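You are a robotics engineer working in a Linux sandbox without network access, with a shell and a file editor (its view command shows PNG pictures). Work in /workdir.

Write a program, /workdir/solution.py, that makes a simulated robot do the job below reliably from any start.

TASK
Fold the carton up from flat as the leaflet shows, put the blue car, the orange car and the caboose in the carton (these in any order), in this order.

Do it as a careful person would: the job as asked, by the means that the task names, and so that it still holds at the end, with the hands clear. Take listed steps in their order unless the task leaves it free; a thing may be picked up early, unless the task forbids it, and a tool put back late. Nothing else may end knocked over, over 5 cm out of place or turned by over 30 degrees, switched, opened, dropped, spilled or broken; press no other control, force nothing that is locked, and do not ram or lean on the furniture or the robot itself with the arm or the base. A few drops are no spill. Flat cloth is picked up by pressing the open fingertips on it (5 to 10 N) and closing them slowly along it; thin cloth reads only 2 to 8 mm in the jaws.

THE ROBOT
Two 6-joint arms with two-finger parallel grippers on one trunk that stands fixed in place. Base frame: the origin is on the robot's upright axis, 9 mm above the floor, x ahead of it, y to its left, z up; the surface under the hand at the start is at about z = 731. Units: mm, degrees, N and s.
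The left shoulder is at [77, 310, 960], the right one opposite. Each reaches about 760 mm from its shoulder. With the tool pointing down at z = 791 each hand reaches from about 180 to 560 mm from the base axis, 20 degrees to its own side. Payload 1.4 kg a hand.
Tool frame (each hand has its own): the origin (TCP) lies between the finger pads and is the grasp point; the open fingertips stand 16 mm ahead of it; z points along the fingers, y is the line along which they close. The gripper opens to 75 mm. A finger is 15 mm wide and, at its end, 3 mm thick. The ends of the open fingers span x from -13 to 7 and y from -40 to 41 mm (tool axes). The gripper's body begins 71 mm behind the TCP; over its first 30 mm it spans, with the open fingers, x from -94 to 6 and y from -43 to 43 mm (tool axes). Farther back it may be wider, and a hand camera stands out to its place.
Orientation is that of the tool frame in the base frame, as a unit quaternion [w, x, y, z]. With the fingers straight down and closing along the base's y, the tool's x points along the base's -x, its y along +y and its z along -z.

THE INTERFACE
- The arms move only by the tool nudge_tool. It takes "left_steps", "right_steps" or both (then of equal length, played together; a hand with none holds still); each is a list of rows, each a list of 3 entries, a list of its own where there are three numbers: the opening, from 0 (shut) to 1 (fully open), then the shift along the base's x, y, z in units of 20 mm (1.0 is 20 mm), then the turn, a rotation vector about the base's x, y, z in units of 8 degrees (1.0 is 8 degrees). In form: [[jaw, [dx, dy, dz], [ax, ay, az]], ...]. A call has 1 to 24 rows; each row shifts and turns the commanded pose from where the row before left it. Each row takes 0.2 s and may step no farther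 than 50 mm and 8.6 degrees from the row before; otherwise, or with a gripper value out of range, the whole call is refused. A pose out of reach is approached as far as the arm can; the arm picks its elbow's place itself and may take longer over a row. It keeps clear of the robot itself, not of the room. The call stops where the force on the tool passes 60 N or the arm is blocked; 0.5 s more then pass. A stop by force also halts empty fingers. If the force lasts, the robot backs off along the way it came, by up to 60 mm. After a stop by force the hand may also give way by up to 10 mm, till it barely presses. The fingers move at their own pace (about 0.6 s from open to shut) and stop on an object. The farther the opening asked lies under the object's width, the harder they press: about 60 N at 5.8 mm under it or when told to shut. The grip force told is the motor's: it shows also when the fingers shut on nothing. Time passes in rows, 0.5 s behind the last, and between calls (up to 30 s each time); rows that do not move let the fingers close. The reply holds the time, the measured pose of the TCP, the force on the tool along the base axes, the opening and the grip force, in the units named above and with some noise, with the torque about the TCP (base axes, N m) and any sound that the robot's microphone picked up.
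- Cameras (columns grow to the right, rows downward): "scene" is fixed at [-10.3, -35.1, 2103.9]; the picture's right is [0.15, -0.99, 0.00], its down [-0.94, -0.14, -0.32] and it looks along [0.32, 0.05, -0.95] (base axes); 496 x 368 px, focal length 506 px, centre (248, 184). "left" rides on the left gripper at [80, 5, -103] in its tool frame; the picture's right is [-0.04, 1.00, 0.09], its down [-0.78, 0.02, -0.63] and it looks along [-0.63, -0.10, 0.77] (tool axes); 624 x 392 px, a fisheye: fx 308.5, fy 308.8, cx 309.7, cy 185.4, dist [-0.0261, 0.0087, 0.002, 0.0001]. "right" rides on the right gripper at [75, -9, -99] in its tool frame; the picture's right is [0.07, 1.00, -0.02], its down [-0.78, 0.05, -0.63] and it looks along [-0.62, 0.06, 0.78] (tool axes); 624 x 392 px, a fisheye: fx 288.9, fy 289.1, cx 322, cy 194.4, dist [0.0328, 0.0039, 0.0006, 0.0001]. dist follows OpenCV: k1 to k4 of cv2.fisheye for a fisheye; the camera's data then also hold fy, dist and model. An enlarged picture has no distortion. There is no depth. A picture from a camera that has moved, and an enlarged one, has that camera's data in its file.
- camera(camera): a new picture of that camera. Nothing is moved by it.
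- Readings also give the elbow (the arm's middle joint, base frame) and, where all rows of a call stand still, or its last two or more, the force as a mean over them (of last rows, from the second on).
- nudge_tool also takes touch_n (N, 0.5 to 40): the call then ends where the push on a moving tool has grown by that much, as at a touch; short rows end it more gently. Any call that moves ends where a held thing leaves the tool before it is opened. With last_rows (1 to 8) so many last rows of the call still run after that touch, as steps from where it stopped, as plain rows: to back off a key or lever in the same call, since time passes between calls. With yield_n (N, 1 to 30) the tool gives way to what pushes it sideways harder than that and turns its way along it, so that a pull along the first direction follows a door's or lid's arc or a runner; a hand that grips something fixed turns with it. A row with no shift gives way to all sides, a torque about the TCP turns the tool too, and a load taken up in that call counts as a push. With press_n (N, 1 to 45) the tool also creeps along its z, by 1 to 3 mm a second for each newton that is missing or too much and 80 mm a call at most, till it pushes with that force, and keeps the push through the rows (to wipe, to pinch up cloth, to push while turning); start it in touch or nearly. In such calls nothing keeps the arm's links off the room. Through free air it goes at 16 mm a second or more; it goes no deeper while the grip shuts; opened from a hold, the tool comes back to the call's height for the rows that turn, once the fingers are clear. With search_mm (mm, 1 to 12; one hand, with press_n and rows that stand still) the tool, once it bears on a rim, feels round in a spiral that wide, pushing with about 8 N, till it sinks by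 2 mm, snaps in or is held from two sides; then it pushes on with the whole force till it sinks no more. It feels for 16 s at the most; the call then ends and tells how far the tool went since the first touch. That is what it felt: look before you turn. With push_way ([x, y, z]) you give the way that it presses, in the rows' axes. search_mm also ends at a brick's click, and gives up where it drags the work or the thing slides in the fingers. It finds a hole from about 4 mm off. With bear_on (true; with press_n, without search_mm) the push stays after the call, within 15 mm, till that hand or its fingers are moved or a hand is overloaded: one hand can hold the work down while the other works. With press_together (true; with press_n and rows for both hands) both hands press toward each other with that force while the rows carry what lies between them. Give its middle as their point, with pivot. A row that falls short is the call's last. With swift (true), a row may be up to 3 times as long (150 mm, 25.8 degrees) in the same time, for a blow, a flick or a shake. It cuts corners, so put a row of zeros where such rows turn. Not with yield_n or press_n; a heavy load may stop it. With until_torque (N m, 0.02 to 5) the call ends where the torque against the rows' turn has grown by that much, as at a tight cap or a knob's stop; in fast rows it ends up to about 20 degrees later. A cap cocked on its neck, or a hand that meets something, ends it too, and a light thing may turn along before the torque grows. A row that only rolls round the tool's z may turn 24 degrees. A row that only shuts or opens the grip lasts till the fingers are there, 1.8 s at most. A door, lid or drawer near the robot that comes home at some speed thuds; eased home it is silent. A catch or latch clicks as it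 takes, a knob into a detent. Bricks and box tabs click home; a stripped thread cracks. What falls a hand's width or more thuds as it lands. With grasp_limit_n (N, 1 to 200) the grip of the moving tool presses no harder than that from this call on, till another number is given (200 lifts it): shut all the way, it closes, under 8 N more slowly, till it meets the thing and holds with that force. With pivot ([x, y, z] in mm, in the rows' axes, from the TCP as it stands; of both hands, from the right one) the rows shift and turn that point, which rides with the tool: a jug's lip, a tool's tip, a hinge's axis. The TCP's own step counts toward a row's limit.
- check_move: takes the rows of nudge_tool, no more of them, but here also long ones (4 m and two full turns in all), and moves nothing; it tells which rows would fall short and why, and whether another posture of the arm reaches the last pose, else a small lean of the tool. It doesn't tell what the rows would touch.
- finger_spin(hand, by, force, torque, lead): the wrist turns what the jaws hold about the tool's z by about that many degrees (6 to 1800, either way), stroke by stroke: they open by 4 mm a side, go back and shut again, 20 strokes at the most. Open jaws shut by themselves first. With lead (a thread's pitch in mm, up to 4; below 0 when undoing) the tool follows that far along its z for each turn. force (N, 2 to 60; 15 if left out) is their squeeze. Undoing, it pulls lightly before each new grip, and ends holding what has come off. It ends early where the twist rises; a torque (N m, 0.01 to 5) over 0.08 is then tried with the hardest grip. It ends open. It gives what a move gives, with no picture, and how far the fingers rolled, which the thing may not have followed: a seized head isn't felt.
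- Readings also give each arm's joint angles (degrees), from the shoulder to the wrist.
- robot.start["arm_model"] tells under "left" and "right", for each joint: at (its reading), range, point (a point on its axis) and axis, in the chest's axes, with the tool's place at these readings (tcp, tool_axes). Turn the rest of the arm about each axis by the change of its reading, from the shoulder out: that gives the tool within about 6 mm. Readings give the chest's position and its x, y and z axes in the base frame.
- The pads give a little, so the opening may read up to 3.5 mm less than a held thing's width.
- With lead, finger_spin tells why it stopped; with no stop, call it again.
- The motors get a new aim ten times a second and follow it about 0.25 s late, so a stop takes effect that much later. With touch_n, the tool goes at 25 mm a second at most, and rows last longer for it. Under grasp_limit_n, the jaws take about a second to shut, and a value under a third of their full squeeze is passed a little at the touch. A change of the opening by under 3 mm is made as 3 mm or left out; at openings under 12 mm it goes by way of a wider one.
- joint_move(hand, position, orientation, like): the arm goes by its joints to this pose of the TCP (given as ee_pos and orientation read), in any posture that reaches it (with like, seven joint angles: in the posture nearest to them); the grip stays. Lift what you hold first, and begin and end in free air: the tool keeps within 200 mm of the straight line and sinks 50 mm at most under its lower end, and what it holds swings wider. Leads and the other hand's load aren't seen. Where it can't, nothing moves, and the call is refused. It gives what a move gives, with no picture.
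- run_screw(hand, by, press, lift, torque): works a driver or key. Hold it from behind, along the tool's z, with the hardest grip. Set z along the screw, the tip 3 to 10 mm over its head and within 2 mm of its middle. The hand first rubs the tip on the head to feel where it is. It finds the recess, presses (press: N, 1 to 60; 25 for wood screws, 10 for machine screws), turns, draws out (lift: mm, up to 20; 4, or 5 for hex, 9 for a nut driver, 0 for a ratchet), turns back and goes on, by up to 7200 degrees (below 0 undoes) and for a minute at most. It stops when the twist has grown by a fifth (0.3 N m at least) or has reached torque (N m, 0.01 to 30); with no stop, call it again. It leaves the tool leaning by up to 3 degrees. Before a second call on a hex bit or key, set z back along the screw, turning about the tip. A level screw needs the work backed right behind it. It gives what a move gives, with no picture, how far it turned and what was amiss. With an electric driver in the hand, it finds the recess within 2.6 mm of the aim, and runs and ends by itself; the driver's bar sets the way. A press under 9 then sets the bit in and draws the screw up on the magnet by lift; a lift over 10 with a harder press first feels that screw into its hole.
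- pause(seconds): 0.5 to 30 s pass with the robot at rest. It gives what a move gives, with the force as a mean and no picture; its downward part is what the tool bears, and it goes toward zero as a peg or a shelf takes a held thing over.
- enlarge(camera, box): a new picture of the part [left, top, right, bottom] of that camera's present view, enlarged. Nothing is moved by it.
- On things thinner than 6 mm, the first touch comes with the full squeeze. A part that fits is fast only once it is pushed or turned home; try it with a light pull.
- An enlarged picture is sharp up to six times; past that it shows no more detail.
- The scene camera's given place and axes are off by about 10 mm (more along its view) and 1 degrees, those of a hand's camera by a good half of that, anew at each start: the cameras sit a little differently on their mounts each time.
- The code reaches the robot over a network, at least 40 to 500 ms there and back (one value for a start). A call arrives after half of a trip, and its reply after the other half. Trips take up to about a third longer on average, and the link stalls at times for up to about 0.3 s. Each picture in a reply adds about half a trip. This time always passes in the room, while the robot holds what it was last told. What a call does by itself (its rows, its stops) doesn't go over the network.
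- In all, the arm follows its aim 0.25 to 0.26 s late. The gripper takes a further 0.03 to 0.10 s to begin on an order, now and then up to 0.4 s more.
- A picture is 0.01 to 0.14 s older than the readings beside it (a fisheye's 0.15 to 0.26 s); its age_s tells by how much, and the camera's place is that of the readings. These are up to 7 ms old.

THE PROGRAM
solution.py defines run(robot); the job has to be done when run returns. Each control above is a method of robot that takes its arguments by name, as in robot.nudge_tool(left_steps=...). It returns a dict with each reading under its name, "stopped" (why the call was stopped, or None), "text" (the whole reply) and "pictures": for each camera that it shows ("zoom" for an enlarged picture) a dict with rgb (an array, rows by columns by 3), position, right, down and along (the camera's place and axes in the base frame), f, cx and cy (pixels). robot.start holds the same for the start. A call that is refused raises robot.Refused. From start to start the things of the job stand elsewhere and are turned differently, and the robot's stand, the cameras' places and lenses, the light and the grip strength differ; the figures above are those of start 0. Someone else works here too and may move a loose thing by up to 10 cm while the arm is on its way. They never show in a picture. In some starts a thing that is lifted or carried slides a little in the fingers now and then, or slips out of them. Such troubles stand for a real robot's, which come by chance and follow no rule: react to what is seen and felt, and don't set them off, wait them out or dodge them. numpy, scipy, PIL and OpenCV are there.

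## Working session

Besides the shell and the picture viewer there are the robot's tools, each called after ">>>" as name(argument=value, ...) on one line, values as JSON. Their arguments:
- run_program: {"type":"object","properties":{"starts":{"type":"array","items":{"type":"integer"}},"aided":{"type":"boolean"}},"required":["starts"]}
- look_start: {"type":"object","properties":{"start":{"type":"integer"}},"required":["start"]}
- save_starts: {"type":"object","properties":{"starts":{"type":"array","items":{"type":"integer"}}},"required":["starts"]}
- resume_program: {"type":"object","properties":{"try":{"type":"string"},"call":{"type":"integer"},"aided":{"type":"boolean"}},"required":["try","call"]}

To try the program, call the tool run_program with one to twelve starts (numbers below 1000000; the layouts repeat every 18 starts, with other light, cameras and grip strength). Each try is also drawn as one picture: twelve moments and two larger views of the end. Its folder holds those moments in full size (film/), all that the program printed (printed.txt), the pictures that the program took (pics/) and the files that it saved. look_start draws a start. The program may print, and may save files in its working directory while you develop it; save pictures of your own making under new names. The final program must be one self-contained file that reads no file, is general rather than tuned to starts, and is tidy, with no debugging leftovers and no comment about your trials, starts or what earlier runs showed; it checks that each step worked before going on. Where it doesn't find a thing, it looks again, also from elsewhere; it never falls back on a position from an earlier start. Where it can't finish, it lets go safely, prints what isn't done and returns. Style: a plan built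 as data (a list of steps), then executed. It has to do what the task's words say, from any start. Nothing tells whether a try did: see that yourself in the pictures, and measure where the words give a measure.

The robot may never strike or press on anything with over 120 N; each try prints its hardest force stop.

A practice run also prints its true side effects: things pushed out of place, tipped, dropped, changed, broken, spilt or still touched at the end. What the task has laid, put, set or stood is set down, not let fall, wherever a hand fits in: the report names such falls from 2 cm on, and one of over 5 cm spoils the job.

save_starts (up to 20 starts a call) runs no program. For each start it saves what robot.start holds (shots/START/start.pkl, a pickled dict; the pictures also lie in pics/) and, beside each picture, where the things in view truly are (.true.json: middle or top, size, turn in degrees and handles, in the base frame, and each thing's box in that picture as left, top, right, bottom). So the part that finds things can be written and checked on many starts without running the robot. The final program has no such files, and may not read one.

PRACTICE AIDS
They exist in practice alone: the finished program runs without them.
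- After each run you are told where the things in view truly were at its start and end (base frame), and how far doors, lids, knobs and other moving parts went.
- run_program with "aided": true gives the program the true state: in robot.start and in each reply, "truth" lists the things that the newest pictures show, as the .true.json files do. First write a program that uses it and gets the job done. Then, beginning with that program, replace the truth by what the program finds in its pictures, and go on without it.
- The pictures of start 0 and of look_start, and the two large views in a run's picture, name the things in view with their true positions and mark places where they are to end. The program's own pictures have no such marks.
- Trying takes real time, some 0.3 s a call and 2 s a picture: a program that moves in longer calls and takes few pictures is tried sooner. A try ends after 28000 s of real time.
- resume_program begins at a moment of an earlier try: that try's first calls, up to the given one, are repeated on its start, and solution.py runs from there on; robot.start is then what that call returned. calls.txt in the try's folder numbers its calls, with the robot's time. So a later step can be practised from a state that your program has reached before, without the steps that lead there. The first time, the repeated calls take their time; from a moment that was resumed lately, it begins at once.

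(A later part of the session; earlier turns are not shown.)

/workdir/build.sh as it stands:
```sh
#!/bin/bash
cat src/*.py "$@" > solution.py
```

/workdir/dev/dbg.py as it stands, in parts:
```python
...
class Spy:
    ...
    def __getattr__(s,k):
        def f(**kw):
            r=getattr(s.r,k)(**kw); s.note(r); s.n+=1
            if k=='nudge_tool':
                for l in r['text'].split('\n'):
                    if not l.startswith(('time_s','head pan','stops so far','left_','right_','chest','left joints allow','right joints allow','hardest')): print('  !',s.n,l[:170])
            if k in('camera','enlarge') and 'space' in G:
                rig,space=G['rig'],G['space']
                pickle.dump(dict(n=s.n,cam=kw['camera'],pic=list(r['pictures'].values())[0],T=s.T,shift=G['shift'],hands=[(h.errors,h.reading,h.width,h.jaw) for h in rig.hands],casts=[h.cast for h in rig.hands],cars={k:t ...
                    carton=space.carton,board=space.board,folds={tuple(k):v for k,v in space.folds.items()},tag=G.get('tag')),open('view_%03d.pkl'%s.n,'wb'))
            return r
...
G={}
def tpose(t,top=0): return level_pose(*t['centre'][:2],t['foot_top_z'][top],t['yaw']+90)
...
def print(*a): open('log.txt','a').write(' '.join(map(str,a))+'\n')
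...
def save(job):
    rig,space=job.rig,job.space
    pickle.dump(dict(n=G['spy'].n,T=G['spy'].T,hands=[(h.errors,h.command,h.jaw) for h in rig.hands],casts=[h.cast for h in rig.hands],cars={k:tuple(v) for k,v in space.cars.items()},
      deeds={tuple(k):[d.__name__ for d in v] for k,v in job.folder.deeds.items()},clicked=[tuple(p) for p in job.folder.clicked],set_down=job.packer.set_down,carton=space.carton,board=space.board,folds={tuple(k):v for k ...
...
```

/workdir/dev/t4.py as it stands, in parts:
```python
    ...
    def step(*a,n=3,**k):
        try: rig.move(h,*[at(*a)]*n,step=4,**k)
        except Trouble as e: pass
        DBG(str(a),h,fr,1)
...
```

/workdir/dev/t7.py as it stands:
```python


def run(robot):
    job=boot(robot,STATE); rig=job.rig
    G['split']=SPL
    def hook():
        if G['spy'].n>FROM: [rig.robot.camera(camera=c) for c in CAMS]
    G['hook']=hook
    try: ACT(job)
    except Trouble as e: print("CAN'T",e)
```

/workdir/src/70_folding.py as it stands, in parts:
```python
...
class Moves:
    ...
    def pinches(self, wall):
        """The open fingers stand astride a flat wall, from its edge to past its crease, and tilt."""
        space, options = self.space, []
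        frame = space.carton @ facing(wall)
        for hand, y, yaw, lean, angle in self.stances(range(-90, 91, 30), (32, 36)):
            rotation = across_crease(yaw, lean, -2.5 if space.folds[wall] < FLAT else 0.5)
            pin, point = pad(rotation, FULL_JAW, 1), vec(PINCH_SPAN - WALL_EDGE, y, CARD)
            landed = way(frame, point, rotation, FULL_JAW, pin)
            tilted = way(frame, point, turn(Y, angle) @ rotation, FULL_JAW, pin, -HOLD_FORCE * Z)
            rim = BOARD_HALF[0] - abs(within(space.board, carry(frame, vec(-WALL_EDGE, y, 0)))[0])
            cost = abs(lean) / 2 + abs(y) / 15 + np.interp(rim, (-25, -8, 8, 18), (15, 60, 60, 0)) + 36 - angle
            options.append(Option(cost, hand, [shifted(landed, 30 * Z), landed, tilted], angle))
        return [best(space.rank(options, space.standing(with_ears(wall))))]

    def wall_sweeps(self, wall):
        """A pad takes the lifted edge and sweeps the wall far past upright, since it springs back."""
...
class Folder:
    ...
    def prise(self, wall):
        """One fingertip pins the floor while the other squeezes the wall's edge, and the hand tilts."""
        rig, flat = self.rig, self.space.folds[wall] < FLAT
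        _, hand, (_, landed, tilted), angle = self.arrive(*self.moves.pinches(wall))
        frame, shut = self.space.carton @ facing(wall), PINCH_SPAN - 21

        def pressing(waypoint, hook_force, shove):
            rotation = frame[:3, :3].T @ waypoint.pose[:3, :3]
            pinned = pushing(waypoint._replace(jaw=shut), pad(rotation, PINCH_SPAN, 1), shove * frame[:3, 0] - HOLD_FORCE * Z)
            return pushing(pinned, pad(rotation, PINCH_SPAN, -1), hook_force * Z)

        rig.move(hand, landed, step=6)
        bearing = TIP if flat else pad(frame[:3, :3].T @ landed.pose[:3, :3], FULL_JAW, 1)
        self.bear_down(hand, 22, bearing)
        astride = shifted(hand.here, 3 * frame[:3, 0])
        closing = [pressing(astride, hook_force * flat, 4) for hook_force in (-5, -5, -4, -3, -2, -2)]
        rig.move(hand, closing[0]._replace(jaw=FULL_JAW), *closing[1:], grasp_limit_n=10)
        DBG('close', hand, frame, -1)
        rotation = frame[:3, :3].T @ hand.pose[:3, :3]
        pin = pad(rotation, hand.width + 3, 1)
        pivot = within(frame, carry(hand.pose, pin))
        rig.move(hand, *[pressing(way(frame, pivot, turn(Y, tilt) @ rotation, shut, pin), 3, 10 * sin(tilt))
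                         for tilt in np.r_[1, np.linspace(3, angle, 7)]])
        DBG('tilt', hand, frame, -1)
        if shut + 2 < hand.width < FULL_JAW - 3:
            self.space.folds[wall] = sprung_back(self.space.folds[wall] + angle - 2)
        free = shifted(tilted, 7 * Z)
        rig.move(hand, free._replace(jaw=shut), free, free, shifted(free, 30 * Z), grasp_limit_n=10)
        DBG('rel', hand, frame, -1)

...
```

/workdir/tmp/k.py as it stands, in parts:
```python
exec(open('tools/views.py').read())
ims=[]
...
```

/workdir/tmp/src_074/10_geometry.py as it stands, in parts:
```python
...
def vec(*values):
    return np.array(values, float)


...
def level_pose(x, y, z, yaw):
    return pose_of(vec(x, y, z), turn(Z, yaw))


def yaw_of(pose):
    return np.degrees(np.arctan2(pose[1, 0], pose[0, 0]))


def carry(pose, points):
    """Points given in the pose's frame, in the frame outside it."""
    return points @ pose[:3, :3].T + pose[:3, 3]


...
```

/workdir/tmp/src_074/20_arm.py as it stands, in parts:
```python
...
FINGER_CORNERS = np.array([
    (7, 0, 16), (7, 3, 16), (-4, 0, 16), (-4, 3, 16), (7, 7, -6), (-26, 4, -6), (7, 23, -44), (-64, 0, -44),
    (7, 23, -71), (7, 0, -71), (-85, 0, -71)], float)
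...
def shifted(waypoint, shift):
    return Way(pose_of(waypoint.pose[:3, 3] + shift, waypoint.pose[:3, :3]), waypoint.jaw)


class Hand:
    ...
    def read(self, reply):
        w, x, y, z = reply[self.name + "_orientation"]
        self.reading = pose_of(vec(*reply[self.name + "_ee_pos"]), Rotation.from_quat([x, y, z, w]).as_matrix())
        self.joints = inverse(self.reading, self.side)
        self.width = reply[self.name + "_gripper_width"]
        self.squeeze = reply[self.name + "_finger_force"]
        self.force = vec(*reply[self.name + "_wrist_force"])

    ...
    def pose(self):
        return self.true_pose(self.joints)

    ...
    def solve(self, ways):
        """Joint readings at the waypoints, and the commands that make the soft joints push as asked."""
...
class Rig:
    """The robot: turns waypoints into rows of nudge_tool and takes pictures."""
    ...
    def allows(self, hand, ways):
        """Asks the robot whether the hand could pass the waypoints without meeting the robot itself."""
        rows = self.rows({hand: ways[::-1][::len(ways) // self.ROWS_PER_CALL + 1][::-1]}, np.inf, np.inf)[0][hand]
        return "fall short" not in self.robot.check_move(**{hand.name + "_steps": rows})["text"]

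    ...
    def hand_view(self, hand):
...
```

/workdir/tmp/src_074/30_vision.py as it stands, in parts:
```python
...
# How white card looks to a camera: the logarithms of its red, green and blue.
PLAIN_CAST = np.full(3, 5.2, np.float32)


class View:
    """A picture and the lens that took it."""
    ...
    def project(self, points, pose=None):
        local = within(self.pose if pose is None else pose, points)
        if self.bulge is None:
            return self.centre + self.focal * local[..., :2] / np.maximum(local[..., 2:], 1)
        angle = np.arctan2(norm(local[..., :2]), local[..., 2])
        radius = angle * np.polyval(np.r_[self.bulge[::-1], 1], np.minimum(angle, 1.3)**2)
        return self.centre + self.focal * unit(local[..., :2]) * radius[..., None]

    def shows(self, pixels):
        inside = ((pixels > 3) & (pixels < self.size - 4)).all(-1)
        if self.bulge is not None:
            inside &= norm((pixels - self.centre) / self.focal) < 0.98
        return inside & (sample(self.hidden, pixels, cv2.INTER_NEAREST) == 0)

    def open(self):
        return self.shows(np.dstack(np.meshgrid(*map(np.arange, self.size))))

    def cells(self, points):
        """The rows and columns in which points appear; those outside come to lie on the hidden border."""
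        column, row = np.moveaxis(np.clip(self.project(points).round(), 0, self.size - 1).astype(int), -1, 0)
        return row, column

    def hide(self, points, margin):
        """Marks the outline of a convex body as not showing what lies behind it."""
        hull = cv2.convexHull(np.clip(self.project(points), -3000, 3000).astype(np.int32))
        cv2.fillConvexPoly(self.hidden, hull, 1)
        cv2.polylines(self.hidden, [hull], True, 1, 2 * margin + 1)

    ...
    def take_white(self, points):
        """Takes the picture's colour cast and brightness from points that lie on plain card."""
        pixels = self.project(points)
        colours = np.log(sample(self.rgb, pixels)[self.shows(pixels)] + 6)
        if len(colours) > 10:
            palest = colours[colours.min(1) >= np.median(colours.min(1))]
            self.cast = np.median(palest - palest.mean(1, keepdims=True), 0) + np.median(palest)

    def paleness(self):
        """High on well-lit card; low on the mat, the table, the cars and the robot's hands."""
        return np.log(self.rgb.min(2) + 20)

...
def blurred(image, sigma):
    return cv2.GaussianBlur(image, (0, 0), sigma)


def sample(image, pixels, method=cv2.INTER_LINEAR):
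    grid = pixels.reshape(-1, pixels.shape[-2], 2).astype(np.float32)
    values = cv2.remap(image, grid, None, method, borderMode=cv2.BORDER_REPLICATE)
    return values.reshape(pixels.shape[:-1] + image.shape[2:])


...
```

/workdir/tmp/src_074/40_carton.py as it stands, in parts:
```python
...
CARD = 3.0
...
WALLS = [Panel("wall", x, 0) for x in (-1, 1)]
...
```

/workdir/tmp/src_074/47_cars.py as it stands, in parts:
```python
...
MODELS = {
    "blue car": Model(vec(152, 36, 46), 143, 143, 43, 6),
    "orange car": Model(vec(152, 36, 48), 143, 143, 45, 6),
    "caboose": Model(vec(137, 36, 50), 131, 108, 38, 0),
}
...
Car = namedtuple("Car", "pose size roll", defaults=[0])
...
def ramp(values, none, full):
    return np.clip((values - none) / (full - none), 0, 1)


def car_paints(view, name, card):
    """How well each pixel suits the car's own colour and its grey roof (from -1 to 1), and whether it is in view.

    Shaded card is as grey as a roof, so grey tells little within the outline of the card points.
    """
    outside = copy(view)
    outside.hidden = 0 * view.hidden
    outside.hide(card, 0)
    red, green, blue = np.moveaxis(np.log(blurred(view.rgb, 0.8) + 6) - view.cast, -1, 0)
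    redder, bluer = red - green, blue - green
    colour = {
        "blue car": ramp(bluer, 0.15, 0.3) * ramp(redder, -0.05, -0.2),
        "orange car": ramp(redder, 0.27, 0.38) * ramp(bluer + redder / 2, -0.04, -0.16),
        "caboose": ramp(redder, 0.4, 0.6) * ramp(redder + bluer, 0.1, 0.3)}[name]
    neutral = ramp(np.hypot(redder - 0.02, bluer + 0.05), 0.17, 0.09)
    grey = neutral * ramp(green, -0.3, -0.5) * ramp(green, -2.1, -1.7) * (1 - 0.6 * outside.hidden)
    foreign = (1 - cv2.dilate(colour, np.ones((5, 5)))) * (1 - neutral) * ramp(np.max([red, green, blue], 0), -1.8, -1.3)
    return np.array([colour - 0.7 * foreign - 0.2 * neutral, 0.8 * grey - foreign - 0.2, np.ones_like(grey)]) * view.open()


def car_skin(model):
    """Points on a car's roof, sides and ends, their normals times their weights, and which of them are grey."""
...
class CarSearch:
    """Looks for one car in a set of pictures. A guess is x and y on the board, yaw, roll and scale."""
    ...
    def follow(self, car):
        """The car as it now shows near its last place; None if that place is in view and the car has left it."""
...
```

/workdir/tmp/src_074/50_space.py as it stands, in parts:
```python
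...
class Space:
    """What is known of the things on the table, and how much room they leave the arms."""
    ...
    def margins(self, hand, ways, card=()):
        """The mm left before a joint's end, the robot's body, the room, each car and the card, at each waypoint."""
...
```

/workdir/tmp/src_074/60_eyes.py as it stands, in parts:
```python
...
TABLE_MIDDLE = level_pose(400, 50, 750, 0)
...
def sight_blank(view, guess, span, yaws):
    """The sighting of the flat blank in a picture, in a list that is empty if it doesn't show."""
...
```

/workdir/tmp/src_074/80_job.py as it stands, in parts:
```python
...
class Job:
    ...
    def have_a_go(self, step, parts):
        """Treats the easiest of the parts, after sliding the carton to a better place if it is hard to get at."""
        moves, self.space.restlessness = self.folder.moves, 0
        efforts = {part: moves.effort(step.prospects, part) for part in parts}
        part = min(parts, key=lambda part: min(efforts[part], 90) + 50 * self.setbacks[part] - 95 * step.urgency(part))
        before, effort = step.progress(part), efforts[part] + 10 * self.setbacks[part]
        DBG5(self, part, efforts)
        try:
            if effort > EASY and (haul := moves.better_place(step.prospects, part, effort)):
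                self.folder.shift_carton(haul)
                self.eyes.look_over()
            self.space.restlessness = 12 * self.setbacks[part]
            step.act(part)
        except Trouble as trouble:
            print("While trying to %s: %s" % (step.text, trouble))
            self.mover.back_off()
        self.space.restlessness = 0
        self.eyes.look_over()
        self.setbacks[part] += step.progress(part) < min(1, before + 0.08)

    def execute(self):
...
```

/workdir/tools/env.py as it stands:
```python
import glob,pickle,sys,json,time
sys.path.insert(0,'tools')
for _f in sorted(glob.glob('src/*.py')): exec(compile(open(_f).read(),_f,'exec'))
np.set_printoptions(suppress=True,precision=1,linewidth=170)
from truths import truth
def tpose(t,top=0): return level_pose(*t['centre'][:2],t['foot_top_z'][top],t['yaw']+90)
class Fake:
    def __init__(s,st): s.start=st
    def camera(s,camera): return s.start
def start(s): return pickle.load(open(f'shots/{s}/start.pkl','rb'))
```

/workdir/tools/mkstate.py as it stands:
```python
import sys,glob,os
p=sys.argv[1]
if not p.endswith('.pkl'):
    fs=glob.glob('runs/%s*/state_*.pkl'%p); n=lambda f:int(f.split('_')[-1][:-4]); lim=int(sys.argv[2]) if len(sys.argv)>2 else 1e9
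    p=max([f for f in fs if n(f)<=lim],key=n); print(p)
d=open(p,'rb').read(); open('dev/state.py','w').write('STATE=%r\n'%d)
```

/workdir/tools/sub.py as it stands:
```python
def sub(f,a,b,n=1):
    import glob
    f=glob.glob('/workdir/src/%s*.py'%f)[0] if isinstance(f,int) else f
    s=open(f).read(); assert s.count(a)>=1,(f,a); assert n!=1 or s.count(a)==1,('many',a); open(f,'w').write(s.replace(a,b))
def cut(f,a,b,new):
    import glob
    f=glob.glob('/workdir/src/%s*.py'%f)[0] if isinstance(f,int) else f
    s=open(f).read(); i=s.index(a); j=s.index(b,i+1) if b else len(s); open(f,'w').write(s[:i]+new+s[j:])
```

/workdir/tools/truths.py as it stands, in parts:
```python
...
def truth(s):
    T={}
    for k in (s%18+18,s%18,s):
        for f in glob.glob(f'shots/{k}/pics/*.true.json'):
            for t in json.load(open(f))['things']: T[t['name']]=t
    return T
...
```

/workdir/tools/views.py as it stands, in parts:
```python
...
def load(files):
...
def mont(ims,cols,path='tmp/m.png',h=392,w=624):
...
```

```bash
cd /workdir && python3 - <<'EOF'
exec(open('tools/sub.py').read())
sub(70,"[shifted(landed, 30 * Z), landed, tilted], angle))","[shifted(landed, 30 * Z), landed, tilted, shifted(tilted, 37 * Z)], angle))")
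sub(70,"_, hand, (_, landed, tilted), angle =","_, hand, (_, landed, tilted, clear), angle =")
sub(70,"free, free, shifted(free, 30 * Z), grasp_limit_n=10)","free, free, clear, grasp_limit_n=10)")
sub(80,'''        self.setbacks[part] += step.progress(part) < min(1, before + 0.08)
''','''        if step.progress(part) < min(1, before + 0.08):
            self.setbacks[part] += 1
        else:
            self.rig.left.wariness = self.rig.right.wariness = 0.0
''')
EOF
ls runs/074_start22/view* | head -20 | sed 's/runs.074_start22.view_//g' | tr '\n' ' '; head -2 runs/074_start22/log.txt; python3 - <<'EOF'
exec(open('tools/views.py').read())
ims=[]
for f in sorted(glob.glob('runs/074_start22/view_*.pkl'))[:16]:
    d=pickle.load(open(f,'rb'))
    if d['cam']=='right':
        im=np.array(d['pic']['rgb'],np.uint8).copy(); cv2.putText(im,'%d'%d['n'],(2,22),0,.9,(255,255,0),2); ims.append(im)
print(np.exp(d['casts']), d['board'][:3,3], yaw_of(d['board']))
mont(ims[:6],3,h=261,w=416)
EOF
```

```text
054.pkl 058.pkl 062.pkl 066.pkl 070.pkl 074.pkl 078.pkl 082.pkl 086.pkl 090.pkl 094.pkl 098.pkl 102.pkl 106.pkl 110.pkl 114.pkl 120.pkl 131.pkl 133.pkl 137.pkl carton [-5.2 -2.1  1.9  0.   0.  -0.3] board [-4.6  8.8  0.   0.   0.   0.7]
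114 found ca[1 -2 -6 y0 r0 L-2]
[[251.9 227.5 199.6]
 [273.1 269.4 226.6]] [256.2 183.7 745.9] 31.371864715258987
```

View /workdir/tmp/m.png

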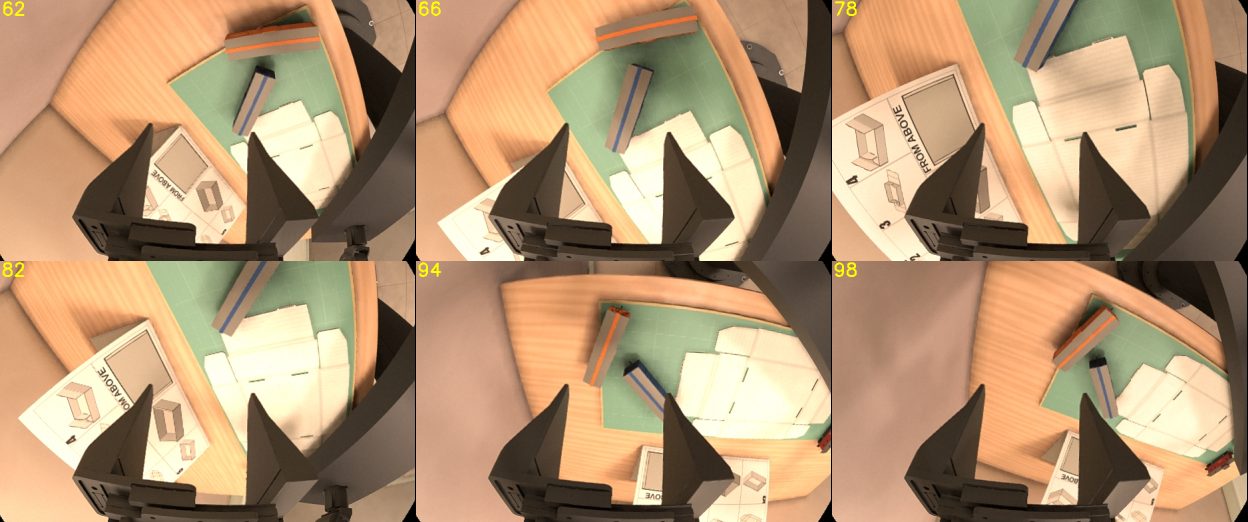

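```bash
cd /workdir && cat > tmp/k.py <<'EOF'
exec(open('tools/views.py').read())
np.set_printoptions(precision=2)
rows=[]
for s in list(range(36))+[39,40]:
    st=start(s); T=truth(s); rig=Rig(Fake(st))
    for h in rig.hands:
        v=rig.hand_view(h); P=carry(tpose(T['carton']),vec(*product(range(-100,101,8),range(-140,141,8),[CARD])))
        u=v.project(P); c=sample(v.rgb,u)[v.shows(u)]
        if len(c)<100: continue
        c=c[c.min(1)>=np.percentile(c.min(1),30)]; clip=(c.max(1)>247); L=np.log(c+6)
        ch=lambda L:np.median(L[:,[0,2]]-L[:,1:2],0)
        m=copy(v); m.hidden=0*v.hidden
        for sign in (1,-1): m.hide(carry(h.pose,(FINGER_CORNERS+h.width/2*Y)*(1,sign,1)),0)
        f=blurred(v.rgb,2)[cv2.erode(m.hidden,np.ones((21,21)))>0]; f=f[f.sum(1)>np.median(f.sum(1))]
        rows.append((s,h.side,clip.mean(),np.median(c[:,1]),np.median(f[:,1]),*ch(L),*ch(np.log(f+1))))
R=np.array(rows); ok=R[:,2]<.05
print(len(R),ok.sum()); print(R[~ok]); d=R[ok,7:9]-R[ok,5:7]; print(d.mean(0),d.std(0),np.abs(d-d.mean(0)).max(0),R[ok,5:7].std(0)); print(np.percentile(R[:,3:5],(0,10,50,90,100),axis=0).T)
EOF
OMP_NUM_THREADS=1 python3 tmp/k.py
```

```text
76 60
[[  3.     1.     0.99 251.88  56.8    0.01  -0.04   0.06  -0.1 ]
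 [  3.    -1.     1.   251.89  51.4    0.01  -0.07   0.08  -0.18]
 [  4.    -1.     0.53 248.34  68.38  -0.03  -0.06  -0.04  -0.04]
 [  6.     1.     0.32 218.38  64.43   0.07  -0.12   0.06  -0.13]
 [ 12.     1.     0.27 216.56  47.61   0.1   -0.15   0.16  -0.25]
 [ 12.    -1.     0.33 224.18  58.38   0.08  -0.1    0.09  -0.1 ]
 [ 13.     1.     0.83 243.03  53.38   0.04  -0.01   0.09  -0.05]
 [ 13.    -1.     0.75 239.27  53.1    0.06   0.01   0.08  -0.02]
 [ 19.     1.     0.19 237.67  55.04   0.02  -0.12   0.06  -0.19]
 [ 19.    -1.     1.   253.66  45.4   -0.06  -0.1    0.01  -0.26]
 [ 22.    -1.     0.99 252.53  64.72   0.01  -0.19   0.18  -0.2 ]
 [ 26.    -1.     0.37 218.12  61.26   0.11  -0.     0.13  -0.02]
 [ 31.    -1.     0.76 231.38  52.03   0.09  -0.1    0.15  -0.15]
 [ 32.    -1.     0.42 236.64  73.14   0.01   0.04   0.08  -0.06]
 [ 35.     1.     0.36 218.01  54.16   0.09   0.02   0.12  -0.03]
 [ 35.    -1.     0.4  227.21  67.     0.06  -0.03   0.1   -0.02]]
[ 0.03 -0.04] [0.02 0.04] [0.06 0.1 ] [0.06 0.06]
[[157.   177.39 201.69 237.15 253.66]
 [ 32.49  39.64  50.5   62.93  99.79]]
```

```bash
cd /workdir && cat > tmp/k.py <<'EOF'
exec(open('tools/views.py').read())
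np.set_printoptions(precision=2)
rows=[]
ch=lambda L:np.median(L[:,[0,2]]-L[:,1:2],0)
def one(tag,v,h,cp,cars):
    P=carry(cp,vec(*product(range(-70,71,8),range(-100,101,8),[CARD]))); u=v.project(P); c=sample(v.rgb,u)[v.shows(u)]
    if len(c)<60: return
    c=c[c.min(1)>=np.percentile(c.min(1),50)]; L=np.log(c+6)
    m=copy(v); m.hidden=0*v.hidden
    for sign in (1,-1): m.hide(carry(h.pose,(FINGER_CORNERS+h.width/2*Y)*(1,sign,1)),0)
    f=blurred(v.rgb,2)[cv2.erode(m.hidden,np.ones((21,21)))>0]; f=f[f.sum(1)>np.median(f.sum(1))]
    for n,p in cars.items():
        if n=='caboose': continue
        pts,nr,g=car_skin(MODELS[n]); u=v.project(carry(p,pts[(g==1)&(abs(pts[:,1])<12)&(abs(pts[:,1])>7)]))
        if v.shows(u).mean()<.6: continue
        best_=None; B=np.log(blurred(v.rgb,.8)+6)
        for d in product(range(-14,15,2),repeat=2):
            q=sample(B,u+d)[v.shows(u)]; k=q[:,[0,2]]-q[:,1:2]; w=sample(B,v.project(carry(p,pts[(nr[:,2]==3)]))+d)
            sc=np.median((w[:,0]-w[:,2])*(1 if n[0]=='o' else -1))-3*k.std(0).sum()
            if best_ is None or sc>best_[0]: best_=(sc,q)
        q=best_[1]; rows.append((tag,np.median(c[:,1]),np.median(q[:,1])-np.median(L[:,1]),np.median(q[:,1])-np.median(np.log(f[:,1]+6)),*ch(q),*ch(L),*ch(np.log(f+1))))
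for s in list(range(36))+[39,40]:
    st=start(s); T=truth(s); rig=Rig(Fake(st))
    for h in rig.hands: one(s,rig.hand_view(h),h,tpose(T['carton']),{n:level_pose(*T[n]['centre'],T[n]['yaw']) for n in MODELS if n in T})
for run in glob.glob('runs/074*')+glob.glob('runs/063*'):
    for f in sorted(glob.glob(run+'/view_*'))[:10]:
        rig,space,views,true,tf,d=load([f]); T=d['T']
        one(100+int(run.split('start')[1]),views[0],views[0].hand,true,{n:d['shift']@level_pose(*T[n]['centre'],T[n]['yaw']) for n in MODELS if n in T})
R=np.array(rows); np.save('tmp/roofs.npy',R); print(len(R),len(set(R[:,0])))
for w in (0,.5,.75,1):
    d=R[:,4:6]-(1-w)*R[:,6:8]-w*R[:,8:10]; print(w,np.percentile(d,(2,10,50,90,98),axis=0).T.ravel())
print(np.percentile(R[:,2:4],(2,10,50,90,98),axis=0).T)
print(R[R[:,0]%100==22])
EOF
OMP_NUM_THREADS=1 python3 tmp/k.py
```

```text
123 46
0 [-0.42 -0.35  0.03  0.46  0.56 -1.14 -0.76 -0.06  0.45  0.5 ]
0.5 [-0.43 -0.36  0.01  0.44  0.55 -1.12 -0.72 -0.05  0.45  0.54]
0.75 [-0.43 -0.37  0.01  0.44  0.55 -1.12 -0.71 -0.04  0.46  0.55]
1 [-0.44 -0.38  0.    0.43  0.54 -1.11 -0.69 -0.03  0.47  0.57]
[[-1.53 -1.36 -0.66 -0.47 -0.25]
 [-0.22 -0.02  0.64  0.9   1.11]]
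[[ 22.   210.31  -0.52   0.7    0.17  -0.19   0.13  -0.15   0.21  -0.19]
 [ 22.   254.41  -0.47   0.83   0.19  -0.24   0.    -0.15   0.18  -0.2 ]
 [ 22.   254.41  -0.66   0.64   0.22  -0.25   0.    -0.15   0.18  -0.2 ]
 [122.   253.36  -0.48   0.9    0.19  -0.21   0.    -0.16   0.23  -0.28]
 [122.   253.36  -0.62   0.76   0.2   -0.23   0.    -0.16   0.23  -0.28]
 [122.   233.39  -1.4   -0.02  -0.21   0.27   0.07  -0.11   0.18  -0.17]
 [122.   219.8   -1.39  -0.02  -0.21   0.27   0.13  -0.15   0.21  -0.21]
 [122.   219.8   -1.3    0.07   0.79  -1.06   0.13  -0.15   0.21  -0.21]
 [122.   223.    -0.5    0.8    0.19  -0.23   0.13  -0.2    0.23  -0.29]
 [122.   254.56  -0.67   0.62   0.21  -0.24   0.    -0.14   0.23  -0.27]]
```

```bash
cd /workdir && python3 - <<'EOF'
import numpy as np
np.set_printoptions(precision=2,suppress=True)
R=np.load('tmp/roofs.npy'); R=R[(np.abs(R[:,4:6]-R[:,8:10]).max(1)<.25)]; print(len(R),len(set(R[:,0])))
for w in (0,.5,.75,1):
    d=R[:,4:6]-(1-w)*R[:,6:8]-w*R[:,8:10]; print(w,np.percentile(d,(0,10,50,90,100),axis=0).T.ravel())
print(np.percentile(R[:,2:4],(0,10,50,90,100),axis=0).T)
EOF
grep -n "cast\b\|take_white" src/*.py | cut -c1-150
```

```text
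68 40
0 [-0.01  0.01  0.03  0.14  0.24 -0.26 -0.1  -0.06 -0.03 -0.02]
0.5 [-0.02 -0.01  0.01  0.08  0.23 -0.24 -0.08 -0.04 -0.    0.04]
0.75 [-0.04 -0.02  0.01  0.04  0.23 -0.23 -0.08 -0.04  0.03  0.08]
1 [-0.06 -0.04  0.    0.03  0.22 -0.22 -0.08 -0.03  0.05  0.12]
[[-0.93 -0.76 -0.61 -0.48 -0.23]
 [ 0.16  0.5   0.73  0.9   1.22]]
src/20_arm.py:117:        self.cast = PLAIN_CAST
src/20_arm.py:250:        view.pose, view.cast = hand.camera_pose(view), hand.cast
src/30_vision.py:20:        self.cast = PLAIN_CAST
src/30_vision.py:57:    def take_white(self, points):
src/30_vision.py:58:        """Takes the picture's colour cast and brightness from points that lie on plain card."""
src/30_vision.py:63:            self.cast = np.median(palest - palest.mean(1, keepdims=True), 0) + np.median(palest)
src/30_vision.py:70:        """Like paleness, but also for card in the shade; it needs the colour cast."""
src/30_vision.py:71:        colours = np.log(blurred(self.rgb, 0.6) + 12) - self.cast
src/30_vision.py:157:    red, green, blue = np.moveaxis(np.log(blurred(view.rgb, 1) + 6) - view.cast, -1, 0)
src/47_cars.py:49:    red, green, blue = np.moveaxis(np.log(blurred(view.rgb, 0.8) + 6) - view.cast, -1, 0)
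src/60_eyes.py:77:            view.take_white(plain)
src/60_eyes.py:127:            hand.cast = np.median([sighting.view.cast for sighting in own] or [PLAIN_CAST], 0)
```

```bash
cd /workdir && python3 - <<'EOF'
exec(open('tools/sub.py').read())
cut(30,'    def take_white','    def paleness','''    def take_white(self, points):
        """Takes the colour cast and brightness from points on plain card; where that glares, the cast of the grey fingers."""
        pixels = self.project(points)
        colours = np.log(sample(self.rgb, pixels)[self.shows(pixels)] + 6)
        if len(colours) > 10:
            greys = palest = colours[colours.min(1) >= np.median(colours.min(1))]
            if self.hand and np.mean(palest.max(1) > np.log(GLARE + 6)) > 0.3:
                greys = np.log(sample(blurred(self.rgb, 3), self.project(FINGER_FACES, self.mount)) + 10)
            self.cast = np.median(greys - greys.mean(1, keepdims=True), 0) + np.median(palest)

    def colours(self, blur, floor=6):
        """The logarithms of red, green and blue, as compared with white card; one that glares counts as the strongest."""
        rgb = blurred(self.rgb, blur)
        colours = np.log(rgb + floor) - self.cast
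        return np.moveaxis(np.where(rgb > GLARE, colours.max(2, keepdims=True), colours), -1, 0)

''')
sub(30,'''        colours = np.log(blurred(self.rgb, 0.6) + 12) - self.cast
        return 0.9 * np.tanh(colours.min(2) / 0.9) - 1.5 * np.ptp(colours, axis=2)''','''        colours = self.colours(0.6, 12)
        return 0.9 * np.tanh(colours.min(0) / 0.9) - 1.5 * np.ptp(colours, axis=0)''')
sub(30,"np.moveaxis(np.log(blurred(view.rgb, 1) + 6) - view.cast, -1, 0)","view.colours(1)")
sub(47,"np.moveaxis(np.log(blurred(view.rgb, 0.8) + 6) - view.cast, -1, 0)","view.colours(0.8)")
sub(30,"PLAIN_CAST = np.full(3, 5.2, np.float32)\n","PLAIN_CAST = np.full(3, 5.2, np.float32)\nGLARE = 247\nFINGER_FACES = vec(*product((2, -5, -12, -20), (-37.5, 37.5), (-20, -30, -40, -50)))\n")
EOF
cat > tmp/k.py <<'EOF'
exec(open('tools/views.py').read())
def DBG3(cs,s,d,*a): L.append('%.2f'%(s/d))
for s in map(int,sys.argv[1:]):
    st=start(s); T=truth(s); rig=Rig(Fake(st)); out=[]
    space=Space(tpose(T['carton']),tpose(T['stock box kit board'],1))
    for h in rig.hands:
        v=rig.hand_view(h); k=sight_blank(v,TABLE_MIDDLE,230,range(-48,49,3))
        if not k: out.append('-'); continue
        v.pose=space.carton@k[0].pose; v.take_white(carry(space.carton,vec(*product(range(-100,101,20),range(-140,141,20),[CARD]))))
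        for n in MODELS:
            if n not in T: continue
            c=Car(level_pose(*T[n]['centre'],T[n]['yaw']),vec(*T[n]['size']),90*(T[n]['tilt']>45)); L=[]; cs=CarSearch(n,[v],space); cs.follow(c)
            if L and float(L[0])<.4: out.append(h.name[0]+n[0]+L[0][1:])
            elif L: out.append('+')
    print(s,''.join(out),end=' | ',flush=True)
EOF
export OMP_NUM_THREADS=1; (python3 tmp/k.py $(seq 0 18) > tmp/o1 & python3 tmp/k.py $(seq 19 35) 39 40 > tmp/o2; wait); cat tmp/o1 tmp/o2
```

```text
0 ++ | 1 +++++ | 2 lb.34lo.22+- | 3 lc.28 | 4 ++ | 5 +++ | 6 lb.31lo.26+ | 7 ++++ | 8 ++++ | 9 +++ | 10 ++++ | 11 +++ | 12 +lo.36lc.00++ | 13 +lo.38+rb.30+ | 14 lb.35++ | 15 lb.33lo.15+++ | 16 +++++ | 17 +lc.38rc.29 | 18 lb.33+++ | 19 ++rb.05 | 20 +lo.21+- | 21 lb.24+ | 22 ++++ | 23 +lo.24lc.39+ | 24 lb.30lo.16lc.33+ | 25 ++lc.33+ | 26 ++++ | 27 +++++ | 28 +lo.25+++ | 29 +++ | 30 lb.34lo.34lc.34+ | 31 lo.30+ | 32 ++ | 33 lb.37lo.15+ | 34 +++++ | 35 +lo.08lc.22+ | 39 ++ | 40 +++++ | 
```

```bash
cd /workdir && cat > tmp/k2.py <<'EOF'
exec(open('tools/views.py').read())
np.set_printoptions(precision=2)
ims=[]
for s,hn,n in ((19,1,'blue car'),(12,0,'caboose'),(35,0,'orange car')):
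    st=start(s); T=truth(s); rig=Rig(Fake(st)); space=Space(tpose(T['carton']),tpose(T['stock box kit board'],1)); h=rig.hands[hn]
    v=rig.hand_view(h); k=sight_blank(v,TABLE_MIDDLE,230,range(-48,49,3)); v.pose=space.carton@k[0].pose; v.take_white(carry(space.carton,vec(*product(range(-100,101,20),range(-140,141,20),[CARD]))))
    p=level_pose(*T[n]['centre'],T[n]['yaw']); pts,nr,g=car_skin(MODELS[n]); C=v.colours(.8)[(slice(None),*v.cells(carry(p,pts[g==1])))]
    print(s,np.exp(v.cast),np.median(C[0]-C[1]),np.median(C[2]-C[1]),np.median(C[1]))
    im=v.rgb.astype(np.uint8).copy()
    for u in [*v.project(FINGER_FACES,v.mount),*v.project(carry(p,vec(*product((-.5,.5),repeat=3))*T[n]['size']))]: cv2.circle(im,tuple(u.astype(int).tolist()),2,(255,0,255),-1)
    ims.append(im)
mont(ims,3,h=261,w=416)
EOF
python3 tmp/k2.py
```

```text
19 [260.49 262.85 211.32] -0.046347857 0.08432698 -0.4222839
12 [267.69 231.61 187.33] -0.018100262 0.06098628 -0.9533849
35 [263.74 236.94 228.33] 0.07656574 -0.14237046 -0.63527536
```

View /workdir/tmp/m.png

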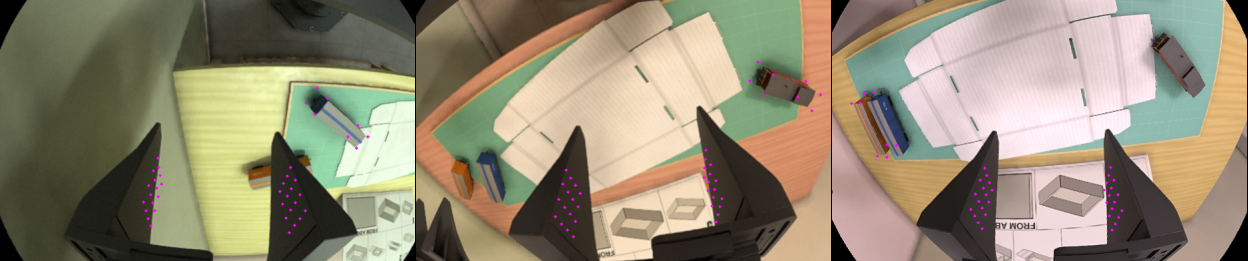

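```bash
cd /workdir && python3 - <<'EOF'
exec(open('tools/sub.py').read())
cut(30,'    def take_white','    def colours','''    def take_white(self, points):
        """Takes the colour cast and brightness from points on plain card; the grey fingers help out where it glares."""
        pixels = self.project(points)
        colours = np.log(sample(self.rgb, pixels)[self.shows(pixels)] + 6)
        if len(colours) > 10:
            self.cast = np.median(colours[colours.min(1) >= np.median(colours.min(1))], 0)
        glares = self.cast > np.log(GLARE + 6)
        if self.hand and glares.any():
            grey = np.median(np.log(sample(blurred(self.rgb, 3), self.project(FINGER_FACES, self.mount)) + 10), 0)
            gain = (self.cast - grey)[~glares | glares.all()].mean()
            self.cast = np.where(glares, np.maximum(self.cast, grey + gain), self.cast)

''')
sub(30,"product((2, -5, -12, -20), (-37.5, 37.5), (-20, -30, -40, -50))","product((-8, -14, -20, -26), (-37.5, 37.5), (-25, -32, -40, -48))")
sub(47,"ramp(np.hypot(redder - 0.02, bluer + 0.05), 0.17, 0.09)","ramp(np.hypot(redder - 0.02, bluer + 0.05), 0.21, 0.12)")
sub(47,"ramp(green, -0.3, -0.5)","ramp(green, -0.25, -0.42)")
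EOF
export OMP_NUM_THREADS=1; python3 tmp/k2.py; (python3 tmp/k.py $(seq 0 18) > tmp/o1 & python3 tmp/k.py $(seq 19 35) 39 40 > tmp/o2; wait); cat tmp/o1 tmp/o2 | sed -E 's/[0-9]+ \++ \| //g'
```

```text
19 [243.75 269.02 235.66] 0.043273687 -0.0015203953 -0.44547105
12 [250.04 226.65 196.86] 0.02847433 -0.010275602 -0.9317508
35 [263.18 231.94 235.94] 0.05735302 -0.19648099 -0.6139498
2 +lo.24+- | 6 lb.33lo.39+ | 12 ++lc.39++ | 13 +lo.28+++ | 14 lb.39++ | 15 lb.36lo.19+++ | 17 +lc.39rc.34 | 19 ++rb.39 | 20 +lo.24+- | 21 lb.33+ | 23 +lo.29++ | 24 lb.35lo.23lc.36+ | 25 ++lc.35+ | 28 +lo.29+++ | 30 lb.38lo.39lc.39+ | 31 lo.37+ | 33 +lo.20+ | 35 +lo.03lc.36+ | 
```

```bash
cd /workdir && python3 - <<'EOF'
exec(open('tools/sub.py').read())
sub('dev/dbg.py',"            if k in('camera','enlarge') and","""            if k=='check_move' and 'fall short' in r['text']:
                G['short']=G.get('short',0)+1
                if G['short'] in (1,2,9,30): print('  !',s.n,'CHECK',len(list(kw.values())[0]),list(kw)[0][0],r['text'][-420:].replace('\\n',' '))
            if k=='nudge_tool': G['short']=0
            if k in('camera','enlarge') and""")
EOF
cat > dev/p.py <<'EOF'
SPL=99; FROM=9999; CAMS=()
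def ACT(job):
    job.space.restlessness=12
    for k in range(6):
        w,h=job.folder.moves.wall_sweeps(WALLS[1])
        for o in (w,h):
            print(o.hand.name,'%.0f'%o.cost,o.ways[0].pose[:3,3],np.degrees(o.hand.solve(o.ways[:1])[0][0]),job.space.margins(o.hand,o.ways[:1]).ravel().round()); G['short']=0; job.rig.allows(o.hand,o.ways[:1])
EOF
python3 tools/mkstate.py runs/074_start22/state_232.pkl; ./build.sh dev/dbg.py dev/state.py dev/p.py dev/t7.py; awk '$1>231&&$1<336{print $4}' runs/074_start22/calls.txt | uniq -c | tr '\n' ' ' | tr -s ' '
```

```text
 1 camera 1 check_move 1 nudge_tool 31 check_move 1 nudge_tool 31 check_move 1 nudge_tool 31 check_move 1 nudge_tool 1 check_move 1 nudge_tool 1 check_move 1 nudge_tool 1 camera 
```

>>> resume_program(try="074_start22", call=232, aided=true)

```text
start 22: the program ran to its end; ended at 512 s after 14 calls; force stops 0; side effects: none; picture: runs/076_start22/film.png
truly, at the start (base frame, mm): carton middle [268.0, 178.0, 746.0], turned -59.0 degrees; blue car middle [423.0, -67.0, 769.0], turned -108.0 degrees; carton inside top [272.0, 180.0, 747.0], turned -59.0 degrees; orange car middle [395.0, -191.0, 770.0], turned -169.0 degrees; caboose middle [208.0, 483.0, 770.0], turned -151.0 degrees; carton right front ear middle [247.0, -3.0, 746.0], turned to 0.0 degrees (shut 90.0, open 0.0); carton back wall middle [364.0, 235.0, 746.0], turned to 0.0 degrees (shut 90.0, open 0.0); stock box kit board middle [266.0, 177.0, 740.0], turned -59.0 degrees; carton right wall top middle [358.0, 27.0, 746.0], turned to 0.0 degrees (shut 90.0, open 0.0); carton left back ear middle [289.0, 359.0, 746.0], turned to 0.0 degrees (shut 90.0, open 0.0); carton right inner wall middle [375.0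, -1.0, 746.0], turned to 0.0 degrees (shut 90.0, open 0.0); carton right outer wall middle [341.0, 56.0, 746.0], turned to 0.0 degrees (shut 90.0, open 0.0); carton left outer wall middle [195.0, 299.0, 746.0], turned to 0.0 degrees (shut 90.0, open 0.0); carton left wall top middle [178.0, 328.0, 746.0], turned to -0.0 degrees (shut 90.0, open 0.0); carton left inner wall middle [161.0, 357.0, 746.0], turned to -0.0 degrees (shut 90.0, open 0.0); carton front wall middle [172.0, 120.0, 746.0], turned to 0.0 degrees (shut 90.0, open 0.0)
truly, at the end (base frame, mm): carton middle [264.0, 175.0, 746.0], turned -59.0 degrees; blue car middle [423.0, -67.0, 769.0], turned -108.0 degrees; carton inside top [267.0, 177.0, 747.0], turned -59.0 degrees; orange car middle [395.0, -191.0, 770.0], turned -169.0 degrees; caboose middle [209.0, 483.0, 770.0], turned -151.0 degrees; carton right front ear middle [248.0, -4.0, 760.0], turned to -0.0 degrees (shut 90.0, open 0.0); carton right outer wall middle [338.0, 54.0, 746.0], turned to 0.0 degrees (shut 90.0, open 0.0); carton right wall top middle [355.0, 25.0, 746.0], turned to 0.0 degrees (shut 90.0, open 0.0); carton right inner wall middle [373.0, -3.0, 746.0], turned to 0.0 degrees (shut 90.0, open 0.0); carton left back ear middle [280.0, 354.0, 758.0], turned to 0.0 degrees (shut 90.0, open 0.0); carton back wall middle [357.0, 232.0, 758.0], turned to 24.4 degrees (shut 90.0, open 0.0); carton left outer wall middle [190.0, 295.0, 746.0], turned to 0.0 degrees (shut 90.0, open 0.0); carton right back ear middle [431.0, 108.0, 758.0], turned to 0.1 degrees (shut 90.0, open 0.0); carton front wall middle [172.0, 118.0, 761.0], turned to 30.4 degrees (shut 90.0, open 0.0); carton left wall top middle [172.0, 324.0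, 746.0], turned to -0.0 degrees (shut 90.0, open 0.0); stock box kit board middle [266.0, 177.0, 740.0], turned -59.0 degrees
truly, parts that move: carton right front ear turns from 90 (shut) to 0 (open) degrees: 0 at the start, 0 to 0 on the way, -0 at the end; carton back wall turns from 90 (shut) to 0 (open) degrees: 0 at the start, 0 to 55.1 on the way, 24.4 at the end; carton right wall top turns from 90 (shut) to 0 (open) degrees: 0 at the start, 0 to 0 on the way, 0 at the end; carton left back ear turns from 90 (shut) to 0 (open) degrees: 0 at the start, 0 to 0 on the way, 0 at the end; carton right inner wall turns from 90 (shut) to 0 (open) degrees: 0 at the start, 0 to 0 on the way, 0 at the end; carton right outer wall turns from 90 (shut) to 0 (open) degrees: 0 at the start, 0 to 0 on the way, 0 at the end; carton left outer wall turns from 90 (shut) to 0 (open) degrees: 0 at the start, 0 to 0 on the way, 0 at the end; carton left wall top turns from 90 (shut) to 0 (open) degrees: -0 at the start, -0 to -0 on the way, -0 at the end
```

```bash
cd /workdir && cut -c1-420 runs/076_start22/log.txt | tr -s ' ' | head -30
```

```text
left 10 [318.8 314. 808.6] [ -1.7 22.6 120. 45.4 5.5 59.7] [ 45. 112. 96. 45. 110. 96. 159. 525. 36. 351. 107. 146.]
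right 39 [265.6 85.8 776.4] [ 53.2 50.3 81.7 42.7 -11.7 51.6] [ 56. 29. 66. 58. 26. 64. 183. 295. 155. 258. 66. 349.]
left 14 [367.8 239. 816. ] [ -2.9 28.9 108.7 46.7 27.7 55.7] [ 56. 151. 113. 56. 146. 113. 188. 505. 25. 368. 108. 163.]
right 30 [265.4 85. 776.3] [ 52. 46.6 89.7 38.6 -11.8 80.4] [ 64. 41. 62. 66. 38. 61. 153. 296. 168. 250. 62. 333.]
left 10 [353.3 262.5 815.5] [ -3.2 30.7 106.2 53.6 19.6 57.9] [ 59. 151. 119. 59. 149. 118. 186. 512. 21. 373. 108. 164.]
right 35 [254.1 103.8 775. ] [ 50.9 47.8 93.2 29.7 -23.1 80.7] [ 67. 48. 68. 69. 45. 66. 157. 286. 160. 247. 42. 335.]
left 16 [366.3 241.5 816. ] [ 1.6 25.2 116. 39. 35.6 57.3] [ 49. 135. 109. 49. 129. 109. 182. 512. 24. 351. 99. 140.]
right 28 [254.1 103.8 775. ] [ 50.9 47.8 93.2 29.7 -23.1 80.7] [ 67. 48. 68. 69. 45. 66. 157. 286. 160. 247. 42. 335.]
left 13 [367.8 239. 816. ] [ -2.9 28.9 108.7 46.7 27.7 55.7] [ 56. 151. 113. 56. 146. 113. 188. 505. 25. 368. 108. 163.]
right 32 [286.8 98. 776.3] [ 50.9 51.2 80.8 43.1 -11.9 79.2] [ 55. 57. 75. 57. 54. 73. 156. 319. 147. 251. 62. 325.]
left 11 [353.3 262.5 815.5] [ -3.2 30.7 106.2 53.6 19.6 57.9] [ 59. 151. 119. 59. 149. 118. 186. 512. 21. 373. 108. 164.]
right 35 [265.4 85. 776.3] [ 52. 46.6 89.7 38.6 -11.8 80.4] [ 64. 41. 62. 66. 38. 61. 153. 296. 168. 250. 62. 333.]
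```

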